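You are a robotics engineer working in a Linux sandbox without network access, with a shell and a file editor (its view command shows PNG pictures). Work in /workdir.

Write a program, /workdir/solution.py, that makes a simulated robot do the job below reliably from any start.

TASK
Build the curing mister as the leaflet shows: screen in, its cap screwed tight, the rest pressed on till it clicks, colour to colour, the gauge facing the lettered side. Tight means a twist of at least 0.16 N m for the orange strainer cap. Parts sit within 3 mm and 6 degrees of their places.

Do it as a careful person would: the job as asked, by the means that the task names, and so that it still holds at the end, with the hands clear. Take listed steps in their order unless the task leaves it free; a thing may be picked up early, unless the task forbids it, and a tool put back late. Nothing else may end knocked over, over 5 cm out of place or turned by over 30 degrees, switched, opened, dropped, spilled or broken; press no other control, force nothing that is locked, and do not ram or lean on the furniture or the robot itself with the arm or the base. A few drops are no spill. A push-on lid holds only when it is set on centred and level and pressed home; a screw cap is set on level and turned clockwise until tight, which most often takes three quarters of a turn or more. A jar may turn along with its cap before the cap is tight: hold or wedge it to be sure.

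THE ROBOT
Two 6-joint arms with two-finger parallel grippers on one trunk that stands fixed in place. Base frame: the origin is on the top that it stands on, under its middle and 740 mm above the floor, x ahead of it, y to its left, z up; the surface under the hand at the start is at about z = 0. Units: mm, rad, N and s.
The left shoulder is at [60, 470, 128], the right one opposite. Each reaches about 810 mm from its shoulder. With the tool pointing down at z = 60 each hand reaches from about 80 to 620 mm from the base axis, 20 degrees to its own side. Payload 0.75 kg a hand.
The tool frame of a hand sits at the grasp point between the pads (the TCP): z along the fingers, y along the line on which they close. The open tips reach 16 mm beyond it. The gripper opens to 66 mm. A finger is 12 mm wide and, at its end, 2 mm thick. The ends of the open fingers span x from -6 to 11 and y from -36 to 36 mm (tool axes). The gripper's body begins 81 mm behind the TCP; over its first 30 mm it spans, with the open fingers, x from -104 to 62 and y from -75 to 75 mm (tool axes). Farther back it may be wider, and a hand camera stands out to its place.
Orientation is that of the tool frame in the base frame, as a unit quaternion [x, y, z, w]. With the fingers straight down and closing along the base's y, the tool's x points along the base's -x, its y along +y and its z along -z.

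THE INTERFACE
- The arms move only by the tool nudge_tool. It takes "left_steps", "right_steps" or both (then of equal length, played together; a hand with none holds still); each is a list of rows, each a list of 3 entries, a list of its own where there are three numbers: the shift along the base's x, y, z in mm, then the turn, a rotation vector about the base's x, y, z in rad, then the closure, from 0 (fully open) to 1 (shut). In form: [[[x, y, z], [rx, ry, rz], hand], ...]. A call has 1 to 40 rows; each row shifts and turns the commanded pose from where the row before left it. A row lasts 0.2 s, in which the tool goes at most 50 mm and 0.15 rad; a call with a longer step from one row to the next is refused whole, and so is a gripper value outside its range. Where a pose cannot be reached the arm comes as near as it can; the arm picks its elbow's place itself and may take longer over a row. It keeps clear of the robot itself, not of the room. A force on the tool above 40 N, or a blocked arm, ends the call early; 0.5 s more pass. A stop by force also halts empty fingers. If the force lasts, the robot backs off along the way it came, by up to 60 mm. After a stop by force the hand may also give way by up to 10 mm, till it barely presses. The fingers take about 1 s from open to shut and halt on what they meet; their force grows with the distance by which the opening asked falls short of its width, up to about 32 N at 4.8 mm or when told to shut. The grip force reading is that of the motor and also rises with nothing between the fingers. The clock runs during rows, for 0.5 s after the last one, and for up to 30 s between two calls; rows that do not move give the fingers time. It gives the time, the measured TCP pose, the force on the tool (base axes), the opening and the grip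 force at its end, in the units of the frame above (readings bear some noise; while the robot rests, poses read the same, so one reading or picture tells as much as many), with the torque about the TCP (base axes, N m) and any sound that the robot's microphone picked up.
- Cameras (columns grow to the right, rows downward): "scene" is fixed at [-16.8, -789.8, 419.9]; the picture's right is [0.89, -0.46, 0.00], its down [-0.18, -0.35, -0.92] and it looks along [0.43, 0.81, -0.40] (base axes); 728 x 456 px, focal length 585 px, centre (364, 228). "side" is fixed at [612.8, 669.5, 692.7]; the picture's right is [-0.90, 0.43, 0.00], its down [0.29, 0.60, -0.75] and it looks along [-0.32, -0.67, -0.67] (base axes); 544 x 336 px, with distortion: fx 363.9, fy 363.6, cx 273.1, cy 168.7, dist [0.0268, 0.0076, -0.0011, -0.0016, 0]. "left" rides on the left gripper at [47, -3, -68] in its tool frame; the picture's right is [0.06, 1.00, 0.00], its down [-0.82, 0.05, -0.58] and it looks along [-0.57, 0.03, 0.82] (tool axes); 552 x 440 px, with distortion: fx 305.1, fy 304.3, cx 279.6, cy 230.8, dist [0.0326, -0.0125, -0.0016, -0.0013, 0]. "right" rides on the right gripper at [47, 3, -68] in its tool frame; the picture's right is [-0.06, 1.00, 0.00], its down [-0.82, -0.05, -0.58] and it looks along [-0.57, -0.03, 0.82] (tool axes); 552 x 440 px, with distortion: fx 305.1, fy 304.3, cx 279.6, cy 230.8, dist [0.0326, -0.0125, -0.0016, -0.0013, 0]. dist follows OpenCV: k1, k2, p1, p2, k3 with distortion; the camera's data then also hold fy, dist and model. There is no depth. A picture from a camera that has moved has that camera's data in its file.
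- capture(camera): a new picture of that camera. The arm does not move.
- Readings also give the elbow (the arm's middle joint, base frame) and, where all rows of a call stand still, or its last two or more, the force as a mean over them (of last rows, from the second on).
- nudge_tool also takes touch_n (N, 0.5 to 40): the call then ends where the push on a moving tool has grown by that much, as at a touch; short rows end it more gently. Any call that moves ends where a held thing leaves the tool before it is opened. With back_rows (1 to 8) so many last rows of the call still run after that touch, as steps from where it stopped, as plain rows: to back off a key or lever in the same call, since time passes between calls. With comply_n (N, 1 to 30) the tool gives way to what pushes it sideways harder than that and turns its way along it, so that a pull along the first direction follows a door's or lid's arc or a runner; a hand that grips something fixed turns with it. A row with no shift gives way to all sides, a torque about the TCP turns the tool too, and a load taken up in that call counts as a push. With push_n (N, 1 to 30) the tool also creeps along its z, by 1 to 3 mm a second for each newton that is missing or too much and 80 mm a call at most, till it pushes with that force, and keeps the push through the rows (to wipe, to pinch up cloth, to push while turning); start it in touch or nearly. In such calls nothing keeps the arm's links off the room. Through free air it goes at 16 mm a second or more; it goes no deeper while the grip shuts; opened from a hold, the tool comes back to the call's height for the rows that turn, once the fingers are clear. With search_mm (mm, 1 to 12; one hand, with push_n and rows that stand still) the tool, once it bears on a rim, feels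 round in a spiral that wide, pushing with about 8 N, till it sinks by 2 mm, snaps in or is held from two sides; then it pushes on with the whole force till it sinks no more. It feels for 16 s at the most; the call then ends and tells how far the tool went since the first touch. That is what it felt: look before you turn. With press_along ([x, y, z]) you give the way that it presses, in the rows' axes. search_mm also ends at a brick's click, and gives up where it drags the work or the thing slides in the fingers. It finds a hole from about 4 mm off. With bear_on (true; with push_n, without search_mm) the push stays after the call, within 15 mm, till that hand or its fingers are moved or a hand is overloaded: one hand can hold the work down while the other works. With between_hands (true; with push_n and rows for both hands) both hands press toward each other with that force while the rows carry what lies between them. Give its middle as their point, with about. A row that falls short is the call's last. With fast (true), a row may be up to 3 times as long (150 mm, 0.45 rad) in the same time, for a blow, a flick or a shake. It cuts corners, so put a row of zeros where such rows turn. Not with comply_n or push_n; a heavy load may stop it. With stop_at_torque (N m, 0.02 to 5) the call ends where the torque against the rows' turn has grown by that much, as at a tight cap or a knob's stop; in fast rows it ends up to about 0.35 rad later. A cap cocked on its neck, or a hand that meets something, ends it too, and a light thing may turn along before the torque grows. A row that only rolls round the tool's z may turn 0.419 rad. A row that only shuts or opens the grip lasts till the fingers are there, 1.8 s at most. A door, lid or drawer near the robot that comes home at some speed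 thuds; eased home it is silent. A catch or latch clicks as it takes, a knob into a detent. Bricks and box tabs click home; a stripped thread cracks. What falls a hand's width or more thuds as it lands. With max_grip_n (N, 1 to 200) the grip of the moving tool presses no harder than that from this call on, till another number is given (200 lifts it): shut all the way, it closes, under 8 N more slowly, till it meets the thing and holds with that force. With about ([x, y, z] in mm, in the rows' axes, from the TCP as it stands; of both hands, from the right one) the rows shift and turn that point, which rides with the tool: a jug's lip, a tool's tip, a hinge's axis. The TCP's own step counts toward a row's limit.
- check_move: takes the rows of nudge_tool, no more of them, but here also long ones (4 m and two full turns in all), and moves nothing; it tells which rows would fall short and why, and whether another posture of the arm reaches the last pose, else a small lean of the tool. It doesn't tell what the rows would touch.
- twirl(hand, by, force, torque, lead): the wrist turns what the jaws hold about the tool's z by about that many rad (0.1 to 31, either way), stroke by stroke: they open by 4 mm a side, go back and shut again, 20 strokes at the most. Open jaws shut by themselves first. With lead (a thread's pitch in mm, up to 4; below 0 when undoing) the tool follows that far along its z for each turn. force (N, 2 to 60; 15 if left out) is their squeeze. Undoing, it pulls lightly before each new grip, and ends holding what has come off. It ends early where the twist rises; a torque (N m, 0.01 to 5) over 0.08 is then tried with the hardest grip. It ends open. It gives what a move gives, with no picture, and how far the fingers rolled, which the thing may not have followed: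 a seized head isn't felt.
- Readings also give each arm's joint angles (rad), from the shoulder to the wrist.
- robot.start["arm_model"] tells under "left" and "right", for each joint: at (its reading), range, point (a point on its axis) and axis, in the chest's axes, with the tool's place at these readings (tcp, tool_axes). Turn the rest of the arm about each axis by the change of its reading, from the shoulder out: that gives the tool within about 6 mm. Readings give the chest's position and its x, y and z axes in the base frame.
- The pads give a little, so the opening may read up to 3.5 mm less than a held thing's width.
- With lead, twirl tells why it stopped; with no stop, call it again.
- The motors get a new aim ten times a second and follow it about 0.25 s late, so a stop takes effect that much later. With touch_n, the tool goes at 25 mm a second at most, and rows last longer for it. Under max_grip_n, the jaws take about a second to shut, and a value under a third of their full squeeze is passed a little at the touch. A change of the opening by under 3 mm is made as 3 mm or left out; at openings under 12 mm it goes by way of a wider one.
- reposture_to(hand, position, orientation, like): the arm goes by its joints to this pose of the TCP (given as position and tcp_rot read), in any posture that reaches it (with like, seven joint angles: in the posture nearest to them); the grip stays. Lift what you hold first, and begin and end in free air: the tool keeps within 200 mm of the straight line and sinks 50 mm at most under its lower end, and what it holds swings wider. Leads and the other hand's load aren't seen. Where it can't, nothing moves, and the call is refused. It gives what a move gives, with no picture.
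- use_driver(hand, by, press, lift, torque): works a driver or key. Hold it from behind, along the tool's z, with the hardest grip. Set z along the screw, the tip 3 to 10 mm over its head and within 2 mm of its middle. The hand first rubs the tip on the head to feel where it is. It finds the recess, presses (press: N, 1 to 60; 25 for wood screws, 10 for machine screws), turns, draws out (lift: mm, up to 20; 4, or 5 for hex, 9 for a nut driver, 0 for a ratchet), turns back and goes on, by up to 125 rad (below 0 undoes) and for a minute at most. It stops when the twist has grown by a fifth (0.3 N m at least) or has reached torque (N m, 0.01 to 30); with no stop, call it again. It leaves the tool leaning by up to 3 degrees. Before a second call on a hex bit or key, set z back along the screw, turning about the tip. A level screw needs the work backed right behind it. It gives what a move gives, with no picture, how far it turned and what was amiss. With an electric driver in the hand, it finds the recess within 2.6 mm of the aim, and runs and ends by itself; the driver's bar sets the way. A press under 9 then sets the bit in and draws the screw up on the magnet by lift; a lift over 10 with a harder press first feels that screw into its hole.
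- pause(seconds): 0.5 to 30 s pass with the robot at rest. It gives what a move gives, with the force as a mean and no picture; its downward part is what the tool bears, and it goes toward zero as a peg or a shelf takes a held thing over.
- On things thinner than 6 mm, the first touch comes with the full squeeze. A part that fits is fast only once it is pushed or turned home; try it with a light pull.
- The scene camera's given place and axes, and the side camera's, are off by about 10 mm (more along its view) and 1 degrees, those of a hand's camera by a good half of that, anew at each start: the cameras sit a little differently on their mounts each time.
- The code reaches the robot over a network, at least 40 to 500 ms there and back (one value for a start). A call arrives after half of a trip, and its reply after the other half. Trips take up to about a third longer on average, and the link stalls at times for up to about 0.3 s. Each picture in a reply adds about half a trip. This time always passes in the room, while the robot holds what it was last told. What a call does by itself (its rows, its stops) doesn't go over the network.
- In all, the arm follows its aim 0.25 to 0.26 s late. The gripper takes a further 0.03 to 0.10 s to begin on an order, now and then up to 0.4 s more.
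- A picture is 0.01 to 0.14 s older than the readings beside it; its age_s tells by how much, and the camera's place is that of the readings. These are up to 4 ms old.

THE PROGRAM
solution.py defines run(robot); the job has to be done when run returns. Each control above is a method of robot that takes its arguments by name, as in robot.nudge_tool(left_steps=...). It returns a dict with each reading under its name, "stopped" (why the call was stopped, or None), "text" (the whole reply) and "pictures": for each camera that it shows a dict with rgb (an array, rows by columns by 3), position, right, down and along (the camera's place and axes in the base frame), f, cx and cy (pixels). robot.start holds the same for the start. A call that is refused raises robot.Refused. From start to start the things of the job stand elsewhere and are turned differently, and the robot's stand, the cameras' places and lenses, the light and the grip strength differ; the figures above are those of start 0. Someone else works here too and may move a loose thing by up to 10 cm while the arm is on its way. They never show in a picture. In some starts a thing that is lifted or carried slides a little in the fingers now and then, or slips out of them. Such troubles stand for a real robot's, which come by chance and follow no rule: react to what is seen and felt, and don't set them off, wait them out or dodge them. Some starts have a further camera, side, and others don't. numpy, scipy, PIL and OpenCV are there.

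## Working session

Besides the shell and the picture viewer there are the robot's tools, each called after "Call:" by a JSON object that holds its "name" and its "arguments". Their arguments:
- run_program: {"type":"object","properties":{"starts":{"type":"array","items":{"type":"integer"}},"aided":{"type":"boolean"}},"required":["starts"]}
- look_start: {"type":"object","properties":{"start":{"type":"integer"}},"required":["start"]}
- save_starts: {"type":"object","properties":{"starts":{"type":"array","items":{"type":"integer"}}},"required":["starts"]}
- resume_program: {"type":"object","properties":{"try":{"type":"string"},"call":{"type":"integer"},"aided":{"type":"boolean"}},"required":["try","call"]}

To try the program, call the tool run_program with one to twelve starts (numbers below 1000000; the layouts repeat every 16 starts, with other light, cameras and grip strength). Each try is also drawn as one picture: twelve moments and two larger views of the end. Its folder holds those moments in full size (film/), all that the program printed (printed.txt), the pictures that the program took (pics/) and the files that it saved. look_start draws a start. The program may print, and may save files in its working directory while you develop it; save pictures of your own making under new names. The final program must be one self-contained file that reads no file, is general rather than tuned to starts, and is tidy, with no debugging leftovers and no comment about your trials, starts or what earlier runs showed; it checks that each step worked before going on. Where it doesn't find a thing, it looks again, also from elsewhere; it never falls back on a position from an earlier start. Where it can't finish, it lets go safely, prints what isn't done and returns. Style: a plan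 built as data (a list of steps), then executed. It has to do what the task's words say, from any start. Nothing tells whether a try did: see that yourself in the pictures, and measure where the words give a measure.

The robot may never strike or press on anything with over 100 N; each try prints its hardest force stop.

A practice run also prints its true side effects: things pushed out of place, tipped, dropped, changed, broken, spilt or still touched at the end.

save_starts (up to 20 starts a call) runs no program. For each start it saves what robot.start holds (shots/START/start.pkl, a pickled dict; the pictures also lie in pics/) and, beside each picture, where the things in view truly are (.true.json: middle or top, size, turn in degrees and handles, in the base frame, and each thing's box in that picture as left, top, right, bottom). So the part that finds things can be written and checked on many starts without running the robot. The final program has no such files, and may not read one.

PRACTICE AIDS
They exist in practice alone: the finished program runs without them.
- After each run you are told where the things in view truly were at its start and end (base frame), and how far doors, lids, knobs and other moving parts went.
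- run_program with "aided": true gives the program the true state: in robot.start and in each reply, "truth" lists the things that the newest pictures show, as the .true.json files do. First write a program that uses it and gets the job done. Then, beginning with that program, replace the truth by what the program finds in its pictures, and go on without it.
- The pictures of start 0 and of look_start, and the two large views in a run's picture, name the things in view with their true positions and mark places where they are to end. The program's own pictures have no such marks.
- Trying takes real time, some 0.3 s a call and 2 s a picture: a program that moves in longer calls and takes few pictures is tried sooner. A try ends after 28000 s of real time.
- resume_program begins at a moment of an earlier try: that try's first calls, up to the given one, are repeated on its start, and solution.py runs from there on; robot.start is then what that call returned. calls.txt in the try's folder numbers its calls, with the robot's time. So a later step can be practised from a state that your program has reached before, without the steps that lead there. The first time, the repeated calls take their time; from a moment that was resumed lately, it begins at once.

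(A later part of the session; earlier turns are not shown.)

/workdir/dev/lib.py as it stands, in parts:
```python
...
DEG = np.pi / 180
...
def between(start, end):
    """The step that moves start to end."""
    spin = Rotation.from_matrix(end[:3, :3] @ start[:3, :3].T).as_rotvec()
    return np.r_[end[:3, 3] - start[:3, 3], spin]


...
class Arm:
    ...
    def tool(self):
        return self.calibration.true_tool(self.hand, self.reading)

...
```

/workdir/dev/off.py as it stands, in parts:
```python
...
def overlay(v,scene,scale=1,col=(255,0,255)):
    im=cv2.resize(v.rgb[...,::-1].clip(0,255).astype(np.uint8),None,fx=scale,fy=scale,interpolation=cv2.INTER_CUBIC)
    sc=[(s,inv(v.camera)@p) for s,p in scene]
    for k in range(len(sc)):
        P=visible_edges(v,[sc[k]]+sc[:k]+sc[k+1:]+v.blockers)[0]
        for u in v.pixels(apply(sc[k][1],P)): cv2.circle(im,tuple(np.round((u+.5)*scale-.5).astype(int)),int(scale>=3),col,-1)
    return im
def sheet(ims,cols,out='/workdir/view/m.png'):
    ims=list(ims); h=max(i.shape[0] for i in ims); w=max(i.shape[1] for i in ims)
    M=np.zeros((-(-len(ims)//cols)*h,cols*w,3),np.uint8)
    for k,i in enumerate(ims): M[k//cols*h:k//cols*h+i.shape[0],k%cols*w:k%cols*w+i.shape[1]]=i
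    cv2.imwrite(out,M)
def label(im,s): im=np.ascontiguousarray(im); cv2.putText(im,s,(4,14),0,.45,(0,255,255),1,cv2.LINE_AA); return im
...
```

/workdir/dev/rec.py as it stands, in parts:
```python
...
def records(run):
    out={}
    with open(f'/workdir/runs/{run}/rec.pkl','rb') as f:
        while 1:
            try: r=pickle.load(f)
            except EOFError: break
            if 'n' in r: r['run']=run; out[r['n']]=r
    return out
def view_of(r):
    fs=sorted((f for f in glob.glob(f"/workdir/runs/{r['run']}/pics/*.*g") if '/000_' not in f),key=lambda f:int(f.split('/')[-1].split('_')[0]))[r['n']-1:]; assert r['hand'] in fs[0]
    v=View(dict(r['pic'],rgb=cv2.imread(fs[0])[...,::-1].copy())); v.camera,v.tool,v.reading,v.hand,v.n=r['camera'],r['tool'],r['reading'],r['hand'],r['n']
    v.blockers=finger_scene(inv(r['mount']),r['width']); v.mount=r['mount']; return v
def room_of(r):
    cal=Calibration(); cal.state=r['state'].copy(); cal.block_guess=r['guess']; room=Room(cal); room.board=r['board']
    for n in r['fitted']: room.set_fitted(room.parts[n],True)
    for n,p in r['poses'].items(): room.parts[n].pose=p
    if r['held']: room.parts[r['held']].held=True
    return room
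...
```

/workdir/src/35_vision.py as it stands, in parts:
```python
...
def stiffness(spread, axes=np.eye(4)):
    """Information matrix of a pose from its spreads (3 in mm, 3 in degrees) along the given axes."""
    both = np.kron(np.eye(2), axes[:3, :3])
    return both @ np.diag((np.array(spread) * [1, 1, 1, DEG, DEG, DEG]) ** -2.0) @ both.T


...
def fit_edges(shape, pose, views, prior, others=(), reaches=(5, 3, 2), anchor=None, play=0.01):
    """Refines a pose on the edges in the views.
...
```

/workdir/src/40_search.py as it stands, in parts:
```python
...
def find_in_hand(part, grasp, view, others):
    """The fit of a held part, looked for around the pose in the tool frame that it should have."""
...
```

```bash
cd /workdir; sed -n 92,165p runs/027_start67/log.txt | cut -c1-170
```

```text
 235   398   31    fit_on_seat> #43 [ 0.1 -0.1  2.4  0.7 -0.5  0. ]
 238   403   31    settle> True [ 0.2 -0.2 -1.4]
 239   405   31   grip_cap> h 2.4 w 40.3 TRUE off [-1. -1.  2.] tilt 0 yaw -70 blk [322.0, 80.0] -171.0
 251   423   31   turn_cap> [11. 12.  9. 11.  3.  4.  8. 13. 13. 19. 17. 19.  0.] w 40.3
 251   423   31   let_go F [-19.7, 15.2, 0.6] T [-0.39, -0.37, 0.18] w 40.3
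 259   437   32     take_in> #44 True sup 0.95 n 186 moved [ 0.1 -0.4  0.9  0.2]
 259   437   32    fit_on_seat> #44 [ 0.1 -0.2  1.3  0.9 -0.6  0. ]
 261   441   32    settle> True [ 0.4  0.8 -0.3]
 262   443   32   grip_cap> h 1.3 w 40.3 TRUE off [-1. -0.  1.] tilt 0 yaw 110 blk [322.0, 80.0] -171.0
 274   460   32   turn_cap> [ 9. 12. 10. 12.  7.  6.  4.  8. 11. 14. 20. 38.  0.] w 40.3
 274   460   32   let_go F [-20.7, 15.0, -2.9] T [-0.38, -0.22, 0.39] w 40.3
 282   474   32     take_in> #45 True sup 0.94 n 191 moved [ 0.1 -0.3  0.5  0.2]
 282   474   32    fit_on_seat> #45 [ 0.1 -0.2  0.2  0.9 -0.6  0. ]
 284   478   32    settle> True [-0.2  0.7 -1.4]
 285   480   32   grip_cap> h 0.2 w 40.6 TRUE off [-1. -0.  0.] tilt 0 yaw -68 blk [322.0, 80.0] -171.0
 290   490   32   turn_cap> [27. 14. 30. nan nan nan nan nan nan nan nan nan nan] w 38.2
 290   490   32   let_go F [10.1, -8.6, -7.1] T [-0.43, -0.35, 0.08] w 38.2
 298   500   32     take_in> #46 False sup 0.15 n 184 moved [-1.4  3.8  2.8 -0.7]
 298   500   32    fit_on_seat> #46 None
 298   500   32    SETBACK in grip_cap it is not seen on the well
 298   500   32  recover 
 300   503   32   find_block 
 304   507   33    take_in> #47 True sup 0.83 n 932 moved [ 0.8 -0.  -0.4 -0. ]
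 307   512   33    take_in> #48 True sup 0.91 n 654 moved [-0.6 -0.4  0.2  0.1]
 307   512   33  screw_on strainer cap
 311   517   34      take_in> #50 True sup 0.89 n 203 moved [-0.1  0.8 -1.7 -0.1]
 311   517   34     fit_on_seat> #50 [ 0.2 -0.1  0.1  0.5 -0.4 -0. ]
 311   517   34    sits_right> True err [-6.2  1.1 -0.2] tilt 0/0 TRUE off [-0.  0.  0.] tilt 0 yaw -78 blk [314.0, 87.0] -170.0
 311   517   34   still_on> True
 311   517   34   stroke> left 185 deg lean 0
 315   523   34     take_in> #51 True sup 0.96 n 108 moved [ 0.6 -0.7 -2.8  0.3]
 315   523   34    fit_on_seat> #51 [ 0.1 -0.1  0.4  0.1  0.3  0. ]
 317   527   34    settle> True [ 0.7  0.1 -1.5]
 318   529   34   grip_cap> h 0.4 w 40.3 TRUE off [-0.  0.  0.] tilt 0 yaw -77 blk [314.0, 87.0] -170.0
 323   538   34   turn_cap> [39. 19. 12. nan nan nan nan nan nan nan nan nan nan] w 36.7
 323   538   34   let_go F [6.4, -2.8, -8.1] T [-0.21, -0.09, 0.17] w 36.7
 330   548   34     take_in> #52 False sup 0.23 n 109 moved [-0.7 -0.8 -0.2 -0.6]
 330   548   34    fit_on_seat> #52 None
 330   548   34    SETBACK in grip_cap it is not seen on the well
 330   548   34  recover 
 332   550   34   find_block 
 336   554   35    take_in> #53 True sup 0.90 n 899 moved [-0.3  0.5 -0.5  0. ]
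 339   560   35    take_in> #54 True sup 0.89 n 763 moved [ 0.1 -0.   0.9 -0. ]
 339   560   35  screw_on strainer cap
 343   567   35      take_in> #56 True sup 0.82 n 186 moved [-0.1 -0.4  0.4  0. ]
 343   567   36     fit_on_seat> #56 [ 0.1 -0.5 -0.3  0.2  0.2 -0. ]
 343   567   36    sits_right> True err [-5.5  0.5  0.1] tilt 0/0 TRUE off [-1.  1.  0.] tilt 0 yaw -78 blk [317.0, 82.0] -172.0
 343   567   36   still_on> True
 343   567   36   stroke> left 185 deg lean 0
 347   572   36     take_in> #57 True sup 0.94 n 108 moved [ 0.5 -0.7 -3.3  0.3]
 347   572   36    fit_on_seat> #57 [0.1 0.  0.4 0.1 0.1 0. ]
 349   576   36    settle> True [-0.2 -0.8  0.8]
 350   578   36   grip_cap> h 0.4 w 40.6 TRUE off [-1.  1.  0.] tilt 0 yaw -78 blk [317.0, 82.0] -172.0
 355   588   36   turn_cap> [36. 19. 18. nan nan nan nan nan nan nan nan nan nan] w 36.7
 355   588   36   let_go F [5.3, -1.7, -2.8] T [0.13, -0.11, 0.09] w 36.7
 362   598   36     take_in> #58 False sup 0.21 n 111 moved [-0.2 -0.7  0.4 -0.7]
 362   598   36    fit_on_seat> #58 None
 362   598   36    SETBACK in grip_cap it is not seen on the well
 362   598   36  recover 
 364   600   36   find_block 
 368   604   37    take_in> #59 True sup 0.93 n 913 moved [ 0.4  0.1 -1.4 -0. ]
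 371   611   37    take_in> #60 True sup 0.93 n 729 moved [-0.3  0.2  0.7 -0.1]
 371   611   37  screw_on strainer cap
 375   616   37      take_in> #62 True sup 0.84 n 360 moved [-0.4 -0.1  0.8 -0. ]
 375   616   37     fit_on_seat> #62 [-0.5 -0.3  0.1  0.4 -0.4 -0. ]
 375   616   37    sits_right> True err [-5.4  1.2 -0.2] tilt 0/0 TRUE off [-1. -0.  0.] tilt 0 yaw -78 blk [319.0, 77.0] -174.0
 375   616   37   still_on> True
 375   616   38   stroke> left 185 deg lean 12
 379   623   38     take_in> #63 True sup 0.96 n 180 moved [ 0.1 -0.3  0.8  0.1]
 379   623   38    fit_on_seat> #63 [ 0.4  0.1 -0.4 -0.7  0.3 -0. ]
 380   626   38    settle> True [-0.5  0.4 -0.2]
 381   628   38   grip_cap> h -0.4 w 41.1 TRUE off [-1. -0.  0.] tilt 0 yaw -78 blk [319.0, 78.0] -174.0
 393   648   38   turn_cap> [37. 18. 35. 20. 28. 12. 32. 24. 41. 27. nan nan nan] w 40.0
 393   648   38   let_go F [-14.7, 16.9, 0.3] T [-0.29, -0.34, 0.3] w 40.0
```

```bash
cd /workdir; c(){ sed -n "$2p" runs/027_start$1/log.txt | cut -c1-175; echo ------; }; c 71 118,140; c 71 210,232; c 72 278,287;  c 72 312,360; c 73 272,312
```

```text
 312   524   34  press_on green riser
 312   524   34   inspect green riser
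 320   538   34    locate> #50 green riser 0.82 err [10.4  1.8 -0.7] tilt 0/0
 320   538   34   route> right lean 44 r 10 cost 2.9 spot None
 320   538   34   pick green riser
 324   546   34    judge #51 0.76 moved [-2.8 -1.8 -1.8 -0.3  0.7  0. ] err [ 8.4  0.4 -2.5] tilt 1/0
 326   549   34    settle> True [-0.3 -0.8 -0.6]
 327   551   34    settle> True [-0.3  1.2  0.8]
 330   554   35    find_in_hand> #52 sup 0.62 n 208 change [ -1.2  -0.1   1.5   0.7 -11.7  -0.5] y -0.3 w 19.9 err [ 9.5 11.8 -3.2] tilt 12/1
 330   554   35   lower_onto 
 330   554   35    SETBACK in lower_onto the grip does not suit the place
 330   554   35  recover 
 332   556   35   put_aside 
 332   556   35    set_down [407.45 -64.84  12.  ]
 336   566   35     settle> True [ 1.5 -0.4 -0.3]
 337   568   35     let_go F [2.5, 1.7, 10.3] T [-0.38, 0.3, -0.04] w 19.9
 342   574   35     judge #53 0.11 moved [ 1.7 -1.3 -0.5 -1.  -0.8 -0. ] err [-58.3 -19.6  53.5] tilt 1/91
 342   574   35  press_on yellow riser
 342   574   35   inspect yellow riser
 349   589   35    locate> #55 yellow riser 0.79 err [ 8.5  2.2 -3.5] tilt 1/0
 349   589   35   route> right lean 44 r 10 cost 3.2 spot None
 349   589   35   pick yellow riser
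 353   599   36    judge #56 0.87 moved [-0.1 -0.6  0.9  0.6 -0.3 -0. ] err [ 8.1  1.  -2.6] tilt 1/0
------
 451   770   43    settle> True [-0.2 -0.2 -0.6]
 453   773   43    let_go F [0.3, 0.0, 21.3] T [-0.56, 0.09, 0.12] w 19.7
 458   780   43    judge #78 0.83 moved [-1.9  1.4 -1.7 -0.1 -1.4  0.1] err [ 7.1  2.9 -3.3] tilt 93/91
 458   780   43   route> right lean 44 r 10 cost 4.2 spot None
 458   780   43   pick green riser
 461   785   43    judge #79 0.88 moved [ 0.3 -0.3 -0.3  0.1  2.5  0. ] err [ 7.3  2.6 -0.8] tilt 90/91
 462   787   43    settle> True [-0.2  0.2 -0.6]
 467   793   43    settle> False [-2.1  3.6  2.4]
 470   796   43    find_in_hand> #80 sup 0.79 n 206 change [ 2.1 -0.5  0.1  1.6 -0.2 -1.4] y -0.3 w 19.7 err [7.2 2.3 0.8] tilt 90/91
 470   796   43   lower_onto 
 474   808   45    find_in_hand> #81 sup 0.63 n 200 change [ -1.5  -0.3   1.4   1.3 -10.4  -0.8] y -0.6 w 19.7 err [ 3.2 -6.7 -2.1] tilt 10/1
 474   808   45    take_in> #81 True sup 0.91 n 148 moved [ 0.4  0.2 -0.5 -0. ]
 474   808   45    SETBACK in lower_onto it has shifted in the fingers
 474   808   45  recover 
 476   811   45   put_aside 
 476   811   45    set_down [114.32 159.14   0.  ]
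 480   822   47     settle> True [-0.7 -0.6 -0.7]
 483   827   47     let_go F [-0.1, -2.4, 10.9] T [-0.34, -0.04, 0.06] w 19.7
 488   833   47     judge #82 0.11 moved [-0.8  3.  -0.6  0.  -0.4  0. ] err [ 11.4 -65.3  53.4] tilt 0/91
 488   833   47  press_on green riser
 488   833   47   inspect green riser
 496   852   49    locate> #84 
 496   852   49   search_near green riser
------
 533   930   54  press_on> DONE yellow nozzle
 533   930   54  press_on red nozzle
 533   930   54   inspect red nozzle
 540   945   56    locate> #91 red nozzle 0.87 err [ 4.9 -0.5 -1.1] tilt 90/90
 540   945   56   route> right lean 44 r 10 cost 5.8 spot None
 540   945   56   pick red nozzle
 545   958   57    judge #92 0.05 moved [-4.6 -1.4  0.1 -0.2 -0.   8.9] err [ 22.4 -49.3  -2. ] tilt 90/90
 545   958   57    SETBACK in pick it is not where it was
 545   958   57  recover 
 547   961   57  press_on red nozzle
------
 590  1032   60    settle> True [ 0.2 -0.1 -1.2]
 591  1038   60    wiggle_to> over [ 0.6 -1.6  3.9] entry 10.0 F [0.0, -4.1, 6.5] T [0.06, -0.2, 0.01] w 17.6
 591  1038   60   press_home lean 45 q2 1.31
 592  1039   60    push over [ 0.5 -1.4  3.6] tilt [ 0.3 -0.2 -0.3] F [6.1, 15.7, 16.4] T [-0.28, 0.09, -0.22] w 17.6
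 593  1040   60    push over [ 0.7 -1.7  3.2] tilt [ 0.3 -0.4 -0.2] F [6.8, 12.6, 14.3] T [0.42, -0.27, 0.22] w 17.6
 594  1041   60    push over [ 0.8 -2.3  2.8] tilt [ 0.3 -0.2 -0.3] F [7.9, 15.1, 20.1] T [0.36, -0.4, 0.22] w 17.6
 595  1042   60    push over [ 1.7 -4.7  1.6] tilt [ 0.   0.7 -0.8] F [1.3, 5.9, 20.2] T [0.27, -0.41, 0.17] w 17.6
 598  1044   60    find_in_hand> #103 sup 0.80 n 85 change [ -3.5   0.    1.   -0.2 -11.    0.2] y -0.1 w 17.6 err [ 5.5 -0.4 -0.1] tilt 10/12
 598  1044   60    take_in> #103 True sup 0.96 n 320 moved [ 0.1 -0.2  0.3 -0. ]
 598  1044   60    press_on_ledge red nozzle 7.5
 602  1050   60     push over [-0.3 -0.9 17.9] tilt [ 0.1  0.5 -1.2] F [-0.6, 0.4, -9.2] T [0.24, -0.13, 0.16] w 32.8
 603  1051   60      push over [ 0.9  0.2 21.8] tilt [ 0.5  0.6 -1.2] F [-0.4, -1.3, -8.5] T [0.21, -0.14, 0.09] w 32.8
 604  1052   60      push over [ 1.1 -0.3 22.3] tilt [ 0.3  0.6 -1.2] F [3.2, 6.4, -6.4] T [0.32, 0.02, 0.16] w 32.8
 605  1054   60      push over [ 0.5 -0.6 21.7] tilt [ 0.2  0.9 -1.1] F [0.9, 5.3, -8.0] T [0.29, -0.16, 0.16] w 32.8
 606  1054   60      push over [ 0.5 -1.  22.2] tilt [-0.1  0.7 -0.9] F [0.6, 3.9, -6.1] T [-0.31, -0.02, -0.19] w 32.8
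 606  1054   60     settle> False [-0.  -0.7  2.3]
 607  1056   60     !! stopped stopped in row 1 (right hand): the held thing left the tool; the commanded pose is now the measured one heard None
 608  1058   60     push over [ 2.3  1.7 21.4] tilt [ 1.2  0.  -0.6] F [5.2, 11.8, 20.1] T [-0.32, 0.16, -0.15] w 0.0
 609  1059   60     push over [ 2.2 -0.1 20.4] tilt [ 0.6  0.2 -0.5] F [2.4, 7.2, 21.0] T [0.13, -0.28, 0.17] w 0.0
 610  1060   60     push over [ 1.9 -1.2 20.3] tilt [ 0.6  0.7 -1.3] F [4.2, 5.1, 23.1] T [0.42, -0.32, 0.31] w 0.0
 611  1061   60     push over [ 1.7 -1.6 20.2] tilt [ 0.5  0.7 -1.5] F [6.3, 9.9, 26.7] T [0.46, -0.45, 0.27] w 0.0
 612  1063   60     push over [ 1.9 -2.  20. ] tilt [ 0.6  0.7 -1.6] F [6.4, 15.5, 33.8] T [0.47, -0.46, 0.31] w 0.0
 612  1063   60   let_go F [6.4, 15.5, 33.8] T [0.47, -0.46, 0.31] w 0.0
 617  1069   60     take_in> #104 True sup 0.94 n 298 moved [0.  0.2 0.8 0. ]
 617  1069   60    fit_on_seat> #104 [ 0.9  0.6 -1.2 -1.9 -2.2  0. ]
 617  1069   60   sits_right> True err [ 5.8 -1.5 -6. ] tilt 0/4 TRUE off [-1. -0.  6.] tilt 4 yaw -104 blk [330.0, 72.0] -61.0
 617  1069   60   SETBACK in press_on it does not click
 617  1069   60  recover 
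 619  1072   60  press_on red nozzle
 619  1072   60   inspect red nozzle
 627  1092   61    locate> #106 red nozzle 0.95 err [ 4.1 -0.2 -0.3] tilt 4/4
 627  1092   61   route> left lean 12 r 10 cost 1.4 spot None
 627  1092   61   pick red nozzle
 632  1105   61    judge #107 0.95 moved [ 0.6 -0.5 -0.1  0.6  0.   0. ] err [ 4.7 -0.8 -0.3] tilt 4/4
 633  1107   61    settle> True [-0.7 -1.   1.6]
 634  1108   61    settle> True [0.8 0.7 0.2]
 636  1110   61    find_in_hand> #108 sup 0.90 n 103 change [ 0.3 -0.3  0.   2.1  1.2 -0.5] y -0.3 w 17.9 err [ 4.6 -1.5 -0.1] tilt 3/4
 636  1110   61   press_home lean 16 q2 1.46
 637  1111   61    push over [-0.3 -0.1  1.5] tilt [-0.3 -0.1  0.1] F [3.3, -6.0, 13.3] T [0.35, 0.18, -0.02] w 17.6
 638  1112   61    !! stopped None heard snap
 638  1112   61    push over [-0.4 -0.3 -0.1] tilt [-0.2 -0.1 -0. ] F [-1.9, 2.7, 9.9] T [-0.46, -0.27, 0.01] w 17.6
 638  1112   61   let_go F [-1.9, 2.7, 9.9] T [-0.46, -0.27, 0.01] w 17.6
 643  1118   62     take_in> #109 True sup 0.91 n 597 moved [-0.1  0.8  0.9  0. ]
 643  1118   62    fit_on_seat> #109 [ 0.6 -0.3 -0.2 -2.3 -0.9  0. ]
 643  1118   62   sits_right> True err [ 4.1 -1.3 -1. ] tilt 0/3 TRUE off [-0. -0.  1.] tilt 3 yaw -104 blk [330.0, 72.0] -61.0
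 643  1118   62  press_on> DONE red nozzle
 643  1118   62  press_on gauge
 643  1118   62   inspect gauge
 650  1130   63    locate> #111 gauge 0.81 err [ 4.5 -0.   0.2] tilt 91/91
------
 574  1035   53    wiggle_to> over [-0.3  0.3 10.6] entry 10.0 F [-0.3, -1.2, 9.8] T [-0.08, 0.04, 0.12] w 17.8
 575  1040   53    wiggle_to> over [-2.7 -2.2  4.6] entry 10.0 F [5.2, 4.9, 13.1] T [-0.3, 0.23, 0.15] w 17.5
 575  1040   53   press_home lean 42 q2 0.98
 576  1042   53    push over [-2.7 -2.1  4.5] tilt [-0.  0. -0.] F [2.5, 3.6, 10.5] T [0.19, -0.14, -0.1] w 17.5
 577  1043   53    push over [-3.1 -2.1  4.4] tilt [-0.1 -0.2  0.4] F [9.7, 12.0, 18.0] T [-0.14, 0.1, 0.08] w 17.5
 578  1044   53    push over [-4.6 -1.7  3. ] tilt [-0.6  0.2  0.2] F [-1.7, -2.9, 13.9] T [0.75, -0.2, -0.22] w 17.8
 581  1046   53    find_in_hand> #92 sup 0.97 n 94 change [ 3.8 -0.   1.3  0.1 13.7  0. ] y -0.1 w 17.5 err [-2.8  1.   0.4] tilt 12/12
 581  1046   53    take_in> #92 True sup 0.89 n 510 moved [-0.1  0.2 -0.2  0. ]
 581  1046   53    press_on_ledge yellow nozzle 9.0
 585  1053   53     push over [-2.9  1.6 21.2] tilt [-0.4 -0.   0.1] F [-9.4, -15.9, -3.5] T [0.28, -0.17, -0.09] w 32.5
 585  1053   53     settle> True [-0.6  0.3  0. ]
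 587  1055   53     push over [-1.8  3.4 20.8] tilt [ 0.5 -0.8  0.3] F [12.2, 18.3, 18.2] T [-0.33, 0.12, 0.1] w 5.9
 588  1056   53     push over [-2.3  1.6 18.5] tilt [-0.3 -0.7  0.4] F [-1.5, -3.5, 10.5] T [0.7, -0.29, -0.18] w 5.6
 589  1058   53     !! stopped stopped in row 2 (right hand): the force on the tool passed its limit at 40 N (the readings are from after the stop); the commanded pose is now 
 589  1058   53     push over [-2.3  0.9 18.5] tilt [-0.3 -0.9  0.6] F [5.3, 9.9, 3.1] T [-0.17, 0.24, 0.11] w 5.6
 589  1058   53   let_go F [5.3, 9.9, 3.1] T [-0.17, 0.24, 0.11] w 5.6
 594  1065   53     take_in> #93 True sup 0.83 n 573 moved [-0.2 -0.1  0.   0. ]
 594  1065   53    fit_on_seat> #93 [-0.   0.3  1.5  6.7 -3.5  0. ]
 598  1073   53     take_in> #94 True sup 0.93 n 903 moved [-0.2 -0.4  0.  -0. ]
 598  1073   53    fit_on_seat> #94 [ 0.5  0.2  0.4  6.5 -1.   0. ]
 601  1080   54     take_in> #95 True sup 0.92 n 696 moved [ 0.4 -0.2  0.7  0. ]
 601  1080   54    fit_on_seat> #95 [-0.1  0.9  1.1  5.8 -4.8  0. ]
 601  1080   54   sits_right> False err [-2.3  2.9 -0.9] tilt 0/8 TRUE off [-1. -0.  1.] tilt 8 yaw -24 blk [396.0, 47.0] 80.0
 601  1080   54   SETBACK in press_on it is not seen on its seat
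 601  1080   54  recover 
 603  1083   54  press_on red nozzle
 603  1083   54   inspect red nozzle
 609  1094   55    locate> #97 red nozzle 0.91 err [-3.7  1.9  2. ] tilt 89/90
 609  1094   55   route> right lean 44 r 10 cost 3.7 spot None
 609  1094   55   pick red nozzle
 614  1108   55    judge #98 0.99 moved [-1.5 -1.7 -0.7 -2.6 -0.7  0.7] err [-5.3  0.1  0.7] tilt 92/90
 616  1111   55    settle> True [-0.3 -1.3 -0.9]
 619  1115   55    settle> True [ 1.1 -0.2  0.8]
 622  1119   55    find_in_hand> #99 sup 0.93 n 96 change [ 2.   0.   0.5 -0.  -1.1  0. ] y 0.1 w 17.8 err [-5.4  0.2  0.9] tilt 91/90
 622  1119   55   lower_onto 
 625  1126   56    find_in_hand> #100 sup 0.85 n 96 change [-0.1 -0.  -0.2  0.2 -0.7 -0.1] y 0.0 w 17.8 err [-5.5  1.6 -0.2] tilt 1/0
 625  1126   56    take_in> #100 True sup 0.92 n 339 moved [-0.1 -0.5  0.7 -0. ]
 627  1128   56    find_in_hand> #101 sup 0.85 n 94 change [-0.   0.   0.2 -0.1  0.1  0.1] y 0.0 w 17.8 err [-4.6  1.2 -0.1] tilt 0/0
 627  1128   56    take_in> #101 True sup 0.86 n 428 moved [ 0.4 -0.2 -0.1 -0. ]
 633  1136   56    settle> False [0.7 0.5 0.8]
 634  1142   56    wiggle_to> over [-2.2  0.   4.5] entry 10.0 F [1.0, 1.3, 9.5] T [-0.36, 0.08, 0.05] w 17.8
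------
```

```bash
cd /workdir/dev; cat > t_end.py <<'EOF'
from t_path import *
for run in sorted(r.split('/')[-1] for a in sys.argv[1:] for r in glob.glob('/workdir/runs/'+a+'*')):
    R=records(run); T={}
    for n in sorted(R):
        for k,t in R[n]['truth'].items():
            if k in R[n]['fitted'] or n>=max(R)-1: T.setdefault(k,[]).append(t['tilt'])
    print(run,{k:(max(v),v[-1]) for k,v in T.items() if v[-1]>1 and k in R[max(R)]['fitted'] and k!='screen'})
EOF
python3 t_end.py 027; python3 - <<'EOF'
from t_path import *
ims=[]; R=records('027_start71')
for n in (52,80,81):
    r=R[n]; v=view_of(r); room=room_of(r); p=room.parts['green riser']
    f=find_in_hand(p,r['grasp'],v,[(room.assembly,room.block)]); prior=stiffness((4,0.6,4,1.5,8,1.5),v.tool); f0=fit_edges(p.shape,v.tool@r['grasp'],[v],prior,[],(4,3,2,2))
    print(n,f.support,f.count,between(v.tool@r['grasp'],f.pose)[3:]/DEG,'|',f0.support,f0.count,between(v.tool@r['grasp'],f0.pose)[3:]/DEG)
    ims+=[label(overlay(v,[(p.shape,v.tool@r['grasp'])]),'%d before'%n),label(overlay(v,[(p.shape,f.pose)]),'fit')]
sheet([cv2.resize(i,None,fx=.8,fy=.8,interpolation=cv2.INTER_AREA) for i in ims[::2]+ims[1::2]],3)
EOF
```

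```text
027_start67 {}
027_start68 {}
027_start70 {}
027_start71 {'green nozzle': (3, 2)}
027_start72 {'yellow nozzle': (4, 2), 'red nozzle': (3, 2)}
027_start73 {'yellow nozzle': (8, 3), 'red nozzle': (7, 3)}
027_start74 {}
027_start75 {'green nozzle': (6, 2), 'yellow nozzle': (4, 2)}
027_start76 {}
027_start77 {}
027_start78 {}
027_start79 {}
52 0.6153846153846154 208 [-11.69   0.92  -0.26] | 0.8632075471698113 212 [ 0.3  -0.82  0.  ]
80 0.7912621359223301 206 [-0.    0.19  2.09] | 0.4634146341463415 205 [-0.39 -5.86  1.33]
81 0.63 200 [ 8.76 -5.75 -0.44] | 0.7718446601941747 206 [-0.62  0.15  0.01]
```

View /workdir/view/m.png

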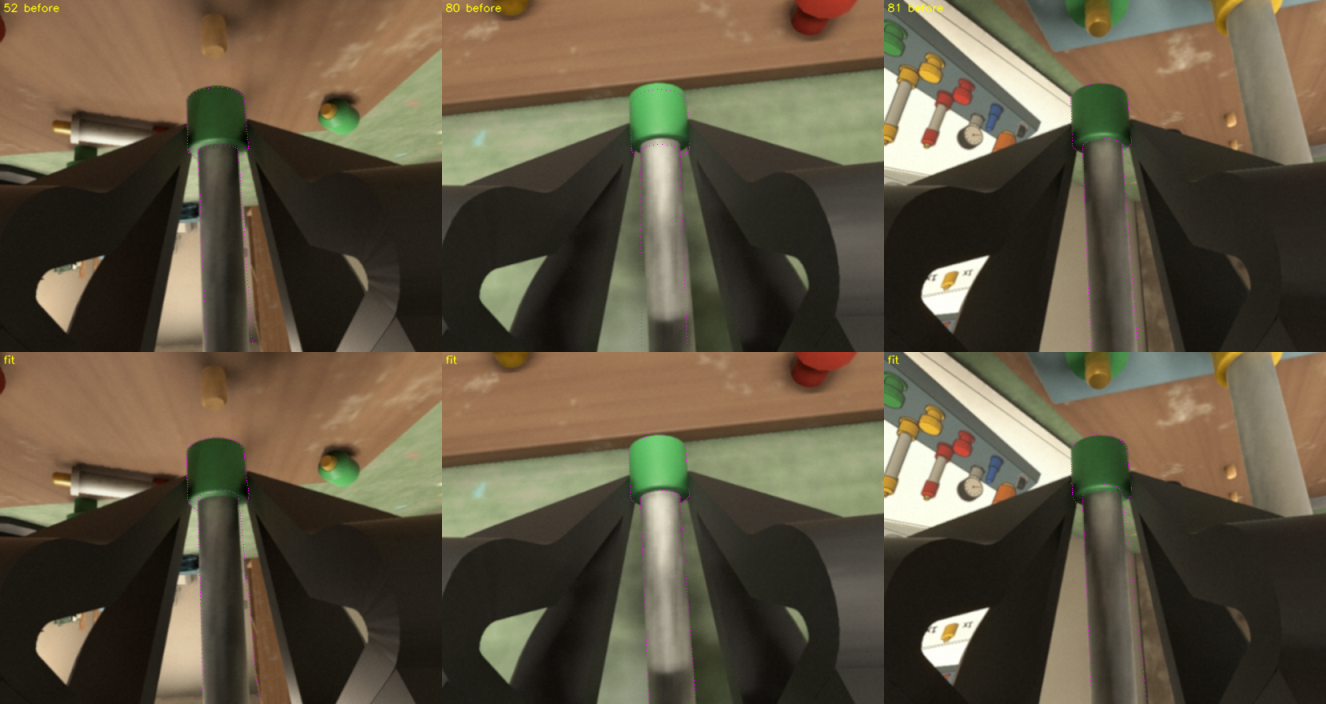

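```bash
cd /workdir && ls && wc -l src/* && cat src/40_search.py
```

```text
build.py
dev
pics
runs
shots
solution.py
src
start0
tools
view
   137 src/10_geometry.py
   182 src/20_shapes.py
   124 src/25_parts.py
    34 src/30_colours.py
   240 src/35_vision.py
   157 src/38_room.py
   255 src/40_search.py
    72 src/45_calibration.py
   198 src/50_arm.py
   288 src/60_planning.py
   189 src/70_watching.py
   396 src/80_building.py
    56 src/90_plan.py
  2328 total
# ---------------------------------------------------------------- finding things in pictures

EDGE_DOUBT = 7.0  # This near to the board's edge, a part may rest on either level.


def resting_poses(part, states):
    """Poses from rows of: middle x, y, z, heading, tilt, roll."""
    x, y, z, yaw, tilt, roll = states.T
    return shift(x, y, z) @ turn(Z, yaw) @ turn(Y, tilt) @ turn(Z, roll) @ shift(z=-part.length / 2)


def level_poses(states):
    return shift(*states.T[:3]) @ turn(Z, states[:, 3])


def colour_patches(view, cells, material, smallest, largest):
    """Pixel lists of the connected patches of a material's colour whose area (mm^2) is plausible."""
    evidence = EVIDENCE[cells, MATERIALS.index(material)]
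    mask = cv2.morphologyEx((evidence > 0.3).astype(np.uint8), cv2.MORPH_OPEN, np.ones((3, 3), np.uint8))
    count, labels, stats, centres = cv2.connectedComponentsWithStats(mask)
    falls = -rotate(view.camera, view.rays(centres))[:, 2]
    areas = stats[:, cv2.CC_STAT_AREA] * ((view.camera[2, 3] - 25) / np.maximum(falls, 0.01) / view.focal[0]) ** 2
    return [np.argwhere(labels[top:top + height, left:left + width] == label)[:, ::-1] + [left, top]
            for label, (left, top, width, height, _) in enumerate(stats)
            if label and falls[label] > 0.3 and smallest < areas[label] < largest]


def lay_over(view, patch, shape, material, poses):
    """The x and y shifts that put the material, or a piece of it, roughly onto the patch."""
    points, _, _, materials = shape.skin
    pieces = shape.cones[shape.cones[:, 9] == MATERIALS.index(material)]
    centres = np.vstack([pieces[:, :3] + pieces[:, 3:6] * pieces[:, 6:7] / 2, points[materials == MATERIALS.index(material)].mean(0)])
    points = apply(poses, RANDOM.choice(centres, len(poses))[:, None])[:, 0]
    share = RANDOM.random((len(poses), 1)) ** 2
    rays = rotate(view.camera, view.rays(share * RANDOM.choice(patch, len(poses)) + (1 - share) * patch.mean(0)))
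    eye = view.camera[:3, 3]
    return (eye + rays * ((points[:, 2] - eye[2]) / rays[:, 2])[:, None] - points)[:, :2]


def climb(states, score, jitter, apart, keep, least=3, tries=30):
    """Random local search; returns the best few states that differ by more than `apart`."""
    for spread in (1.0, 0.6, 0.35, 0.2, 0.0):
        scores, best = score(states), []
        while len(best) < keep and np.isfinite(scores).any():
            best.append(states[scores.argmax()])
            steps = states - best[-1]
            steps[:, 3:] = wrap(steps[:, 3:])
            scores[(abs(steps) < apart).all(1)] = -np.inf
        states = np.repeat(best, tries, axis=0)
        states = np.vstack([best, states + RANDOM.normal(size=states.shape) * jitter * spread])
        keep = max(least, keep - 1)
    return np.array(best)


def search_block(shape, view, others, last_pose):
    """The best fit of the block anywhere in the view."""
    seeds, guesses = [], [last_pose]
    for patch in sorted(colour_patches(view, view.cells, "block", 1500, 1e5), key=len)[-3:]:
        states = np.c_[np.zeros((300, 2)), np.full(300, BLOCK_TOP), RANDOM.uniform(-np.pi, np.pi, 300)]
        states[:, :2] = lay_over(view, patch, shape, "block", level_poses(states))
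        seeds.append(states)
    if seeds:
        best = climb(np.vstack(seeds), lambda states: agreement(shape, level_poses(states), view)[1],
                     [14, 14, 0, 0.12], [25, 25, 1, 0.4], keep=7)
        guesses += [pose @ turn(Z, angle) for pose in level_poses(best) for angle in (0, np.pi)]
    return max((fit_edges(shape, guess, [view], stiffness((15, 15, 15, 4, 4, 4)), others, (12, 8, 5, 3, 2, 2))
                for guess in guesses), key=lambda fit: fit.support ** 2 * np.sqrt(fit.count))


def search_board(views, block, assembly):
    """The fit of the board that lies under the block, with its pegs on the far side."""
    def wood_within(states):
        return np.array([wood @ (abs(apply(inv(pose), points)[:, :2]) < BOARD_HALF).all(1) for pose in level_poses(states)])

    points = block[:3, 3] * [1, 1, 0] + RANDOM.uniform([-350, -650, BOARD_TOP], [350, 650, BOARD_TOP], (15000, 3))
    cells = [view.cells_at(view.pixels(apply(inv(view.camera), points)), without(view, [(assembly, block)], 3)) for view in views]
    wood = EVIDENCE[cells, MATERIALS.index("wood")].sum(0).clip(-1, 1)
    states = np.r_[block[:2, 3], BOARD_TOP, 0] + RANDOM.uniform(-1, 1, (150, 4)) * [120, 200, 0, 0.1]
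    for spread in (1.0, 0.3):
        states = climb(states, wood_within, spread * np.array([25, 40, 0, 0.05]), [5, 5, 1, 0.02], keep=3, least=1)
    return fit_edges(BOARD, level_poses(states)[0], views, stiffness((20, 20, 0.01, 0.001, 0.001, 3)), [(assembly, block)], (12, 8, 5))


def without(view, scene, grow, cells=None):
    """The view's colour cells, less those that the scene explains."""
    mask = view.silhouette([(shape, inv(view.camera) @ pose) for shape, pose in scene], grow)
    return np.where(mask, UNSEEN, view.cells if cells is None else cells)


def suited(part, views, masked):
    """The views' masked colour cells, in the kind that shows the part best."""
    return [np.where(cells == UNSEEN, UNSEEN, view.fine_cells) for view, cells in zip(views, masked)] if part.faint else masked


def halo(part, poses, view, cells):
    """Evidence for the part's colour just outside of it, which speaks for a larger thing."""
    points, normals, areas, materials = (values[::2] for values in part.shape.skin)
    poses = inv(view.camera) @ poses
    points, normals = apply(poses, points + 3.5 * normals), rotate(poses, normals)
    sideways = abs((points * normals).sum(-1)) < 0.3 * norm(points)
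    evidence = EVIDENCE[view.cells_at(view.pixels(points), cells), materials]
    return (2 * areas * sideways * np.maximum(evidence, 0)).sum(-1)


def search_part(room, part, views, masked, allowed, effort):
    """For each way of resting, the poses that match the colours best; `allowed` vets the middle's place."""
    def score(states):
        poses, total = resting_poses(part, states), np.zeros(len(states))
        for view, cells in zip(views, masked):
            shown = view.shows(view.pixels(apply(inv(view.camera), states[:, :3])), -20)
            if shown.any():
                total[shown] += agreement(part.shape, poses[shown], view, cells)[1] - halo(part, poses[shown], view, cells)
        gaps = np.clip(0, room.gap(part, poses, EDGE_DOUBT), room.gap(part, poses, -EDGE_DOUBT))
        return np.where(allowed(states[:, :3]), total - 0.1 * abs(total) * (gaps / 4) ** 2, -1e9)

    def seeds(tilt, count):
        found, slope = [np.zeros((0, 6))], np.arctan(BOARD_TOP / part.length) * (tilt == part.lying)
        for view, colour, patch in patches:
            states = np.c_[np.zeros((count, 2)), np.full(count, 20.0), RANDOM.uniform(-np.pi, np.pi, count),
                           tilt + slope * RANDOM.choice([-1, 0, 0, 0, 1], count), RANDOM.choice([-90, 90], count) * DEG]
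            margins = RANDOM.choice([-1, 1], (count, 1)) * EDGE_DOUBT
            for _ in range(2):
                states[:, :2] += lay_over(view, patch, part.shape, colour, resting_poses(part, states))
                states[:, 2] -= room.gap(part, resting_poses(part, states), margins) * RANDOM.choice([1, 1, 1, 0.5], count)
            found.append(states[allowed(states[:, :3])])
        return np.vstack(found)

    def nearly_allowed(view, patch):
        ray, eye = rotate(view.camera, view.rays(patch.mean(0))), view.camera[:3, 3]
        return allowed(eye + ray * (20 - eye[2]) / ray[2] + RANDOM.normal(size=(30, 3)) * [part.length / 3, part.length / 3, 0]).any()

    masked = suited(part, views, masked)
    patches = [(view, colour, patch) for view, cells in zip(views, masked) for colour in part.colours
               for patch in colour_patches(view, cells, colour, 40, 6000) if nearly_allowed(view, patch)]
    spin = 0 if part.round else 0.3
    stances = [(part.lying, 60, [4, 4, 2.5, 0.3, 0.1, 0], 6, 3), (0, 8 if part.round else 24, [4, 4, 2, spin, 0, 0], 3, 2)]
    stances += [(np.pi, 8, [4, 4, 2, 0, 0, 0], 2, 1)] * part.stands_on_head
    guesses = []
    for tilt, count, jitter, keep, least in stances:
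        states, keep, least = seeds(tilt, count * effort), keep * effort, least * effort
        if tilt == 0 and len(states) and part.round:
            on_pegs = np.c_[apply(room.board, np.c_[PEGS, [part.length / 2] * len(PEGS)]), np.zeros((len(PEGS), 3))]
            states = np.vstack([states, on_pegs])
        if len(states):
            best = climb(states, score, jitter, [9, 9, 30, 0.9 if jitter[3] else 9, 0.7, 9 if part.round else 1], keep, least, 24)
            guesses += list(zip(score(best), resting_poses(part, best)))
    top = max([value for value, _ in guesses], default=0)
    return [pose for value, pose in guesses if value > min(0.4 * top, top - 300)]


def search_seat(room, part, views, masked):
    """The poses that match the colours best for a part that is stuck on its seat, too high or askew."""
    def poses(states):
        x, y, z, pitch, roll, spin = states.T
        return room.seat(part) @ shift(x, y, z + part.entry / 2) @ turn(Y, pitch) @ turn(X, roll) @ turn(Z, spin)

    def score(states):
        total = sum(agreement(part.shape, poses(states), *pair)[1] - halo(part, poses(states), *pair) for pair in zip(views, masked))
        return total - 1e9 * (norm(states[:, :3] / [7, 7, 0.7 * part.entry]) > 1)

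    spread = np.array([2, 2, part.entry / 3, 0.25, 0.25, 0 if part.round else 1])
    states = RANDOM.normal(size=(400, 6)) * spread
    upright = np.outer(np.linspace(-0.5, 0.5, 7), [0, 0, part.entry, 0, 0, 0])
    return [*poses(climb(states, score, spread / 3, [3, 3, 4, 0.15, 0.15, 0.3], keep=4, least=2)),
            poses(upright)[score(upright).argmax()]]


def turned_over(part, pose):
    return pose @ shift(z=part.length) @ turn(Y, np.pi)


def socket_shows(part, pose, views):
    """Positive where the end at the part's origin shows the sharp rim of a bore, negative where it is plainly closed."""
    angles = np.linspace(0, 2 * np.pi, 24, endpoint=False)
    circles = (part.bore + np.linspace(-1.5, 1.5, 13))[:, None, None] * np.c_[np.cos(angles), np.sin(angles), np.zeros(24)]
    total = 0.0
    for view in views:
        seen = inv(view.camera) @ pose
        facing, pixels = unit(seen[:3, 3]) @ seen[:3, 2], view.pixels(apply(seen, circles))
        shown, greys = (view.cells_at(pixels) != UNSEEN).all(0), np.log(view.sample(pixels).mean(2) + 8)
        if facing > 0.3 and shown.sum() >= 12:
            total += (facing - 0.2) * min(np.percentile(abs(greys[6:] - greys[:-6]).max(0)[shown], 30) - 0.15, 0.2)
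    return total


def right_way_round(part, pose, views):
    """For a part whose two ends differ only by its bore: positive where the views agree with the pose."""
    return socket_shows(part, pose, views) - socket_shows(part, turned_over(part, pose), views) if part.bore else 0.0


def resting_prior(part, pose):
    """How firmly a fit is tied to the pose in which the part rests."""
    if abs(pose[2, 2]) > 0.75:
        sway = 0.5 if abs(pose[2, 2]) > 0.998 else 4
        return stiffness((5, 5, 2, sway, sway, 0.5 if part.round else 30))
    return stiffness((5, 5, 2, 0.5, 4, 20), turn(Z, heading(pose[:, 2])))


def judge(room, part, guess, views, masked, reaches=(8, 5, 3, 2)):
    """How well the guess fits, from 0 to 1, once it is refined in the views that show it best; and its new pose."""
    masked = suited(part, views, masked)
    seen = np.array([agreement(part.shape, guess, *pair) for pair in zip(views, masked)])
    worth = seen[:, 0] / norm(np.array([view.camera[:3, 3] for view in views]) - guess[:3, 3]) ** 2
    chosen = [index for index in np.argsort(worth)[-3:] if worth[index] > 0.25 * worth.max()]
    fit = fit_edges(part.shape, guess, [views[index] for index in chosen], resting_prior(part, guess),
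                    room.scene(guess[:3, 3], part), reaches, play=0.8 if len(chosen) > 1 else 0.01)
    area, colour = sum((np.array(agreement(part.shape, fit.pose, views[index], masked[index])) for index in chosen), np.zeros(2))
    return fit.support * min(1, fit.count / 40) * (0.7 + 0.3 * colour / max(area, 1)), fit.pose


def locate(room, parts, views, allowed, on_block=False, effort=1, hints=()):
    """The merit and pose of those parts that are found in the views, at places that allowed(part, points) admits.

    hints: pairs of a part and a pose in which it has been seen.
    """
    def match(part):
        guesses = search_part(room, part, views, masked, lambda points: allowed(part, points), effort)
        guesses += [pose for other, pose in hints if other is part]
        if on_block and allowed(part, part.middle(room.seat(part))[None])[0]:
            guesses += search_seat(room, part, views, masked)
        return max([judge(room, part, guess, views, masked) for guess in guesses], key=lambda result: result[0], default=(0, None))

    known = [(Shape(room.assembly.cones) if on_block else room.assembly, room.block)]
    known += [(part.shape, part.pose) for part in room.loose() if part not in parts]
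    masked = [without(view, known, 4) for view in views]
    matches, found = {part: match(part) for part in parts}, {}
    while matches:
        part = max(matches, key=lambda part: matches[part][0] + 0.002 * part.length)
        merit, pose = matches.pop(part)
        if merit > 0.4:
            if part.bore and right_way_round(part, pose, views) + 0.02 * pose[2, 2] < 0:
                pose = turned_over(part, pose)
            found[part] = merit, pose
            masked = [without(view, [(part.shape, pose)], 4, cells) for view, cells in zip(views, masked)]
            for other, (_, place) in matches.items():
                if place is not None and distances(np.array(cylinders(part.shape, pose)), other.middle(place)[None]).min() < 12:
                    matches[other] = match(other)
    return found


def find_in_hand(part, grasp, view, others):
    """The fit of a held part, looked for around the pose in the tool frame that it should have."""
    def slid(states):
        x, _, z, pitch = states.T
        return view.tool @ shift(x + PAD[0], 0, z + PAD[2]) @ turn(Y, pitch) @ shift(*-PAD) @ grasp

    prior = stiffness((4, 0.6, 4, 1.5, 8, 1.5 if part.round else 3), view.tool)
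    fits = [fit_edges(part.shape, view.tool @ grasp, [view], prior, others, (14, 9, 5, 3, 2, 2))]
    if fits[0].support < 0.7:
        states = RANDOM.normal(size=(400, 4)) * [5, 0, 5, 0.3]
        states[:100, :3] = 0
        best = climb(states, lambda states: agreement(part.shape, slid(states), view)[1] - halo(part, slid(states), view, None),
                     [2, 0, 2, 0.1], [4, 1, 4, 0.15], keep=4)
        fits += [fit_edges(part.shape, guess, [view], prior, others, (9, 5, 3, 2, 2)) for guess in slid(best)]
    return max(fits, key=lambda fit: fit.support * min(1, fit.count / 40) + 0.15 * (fit is fits[0]))
```

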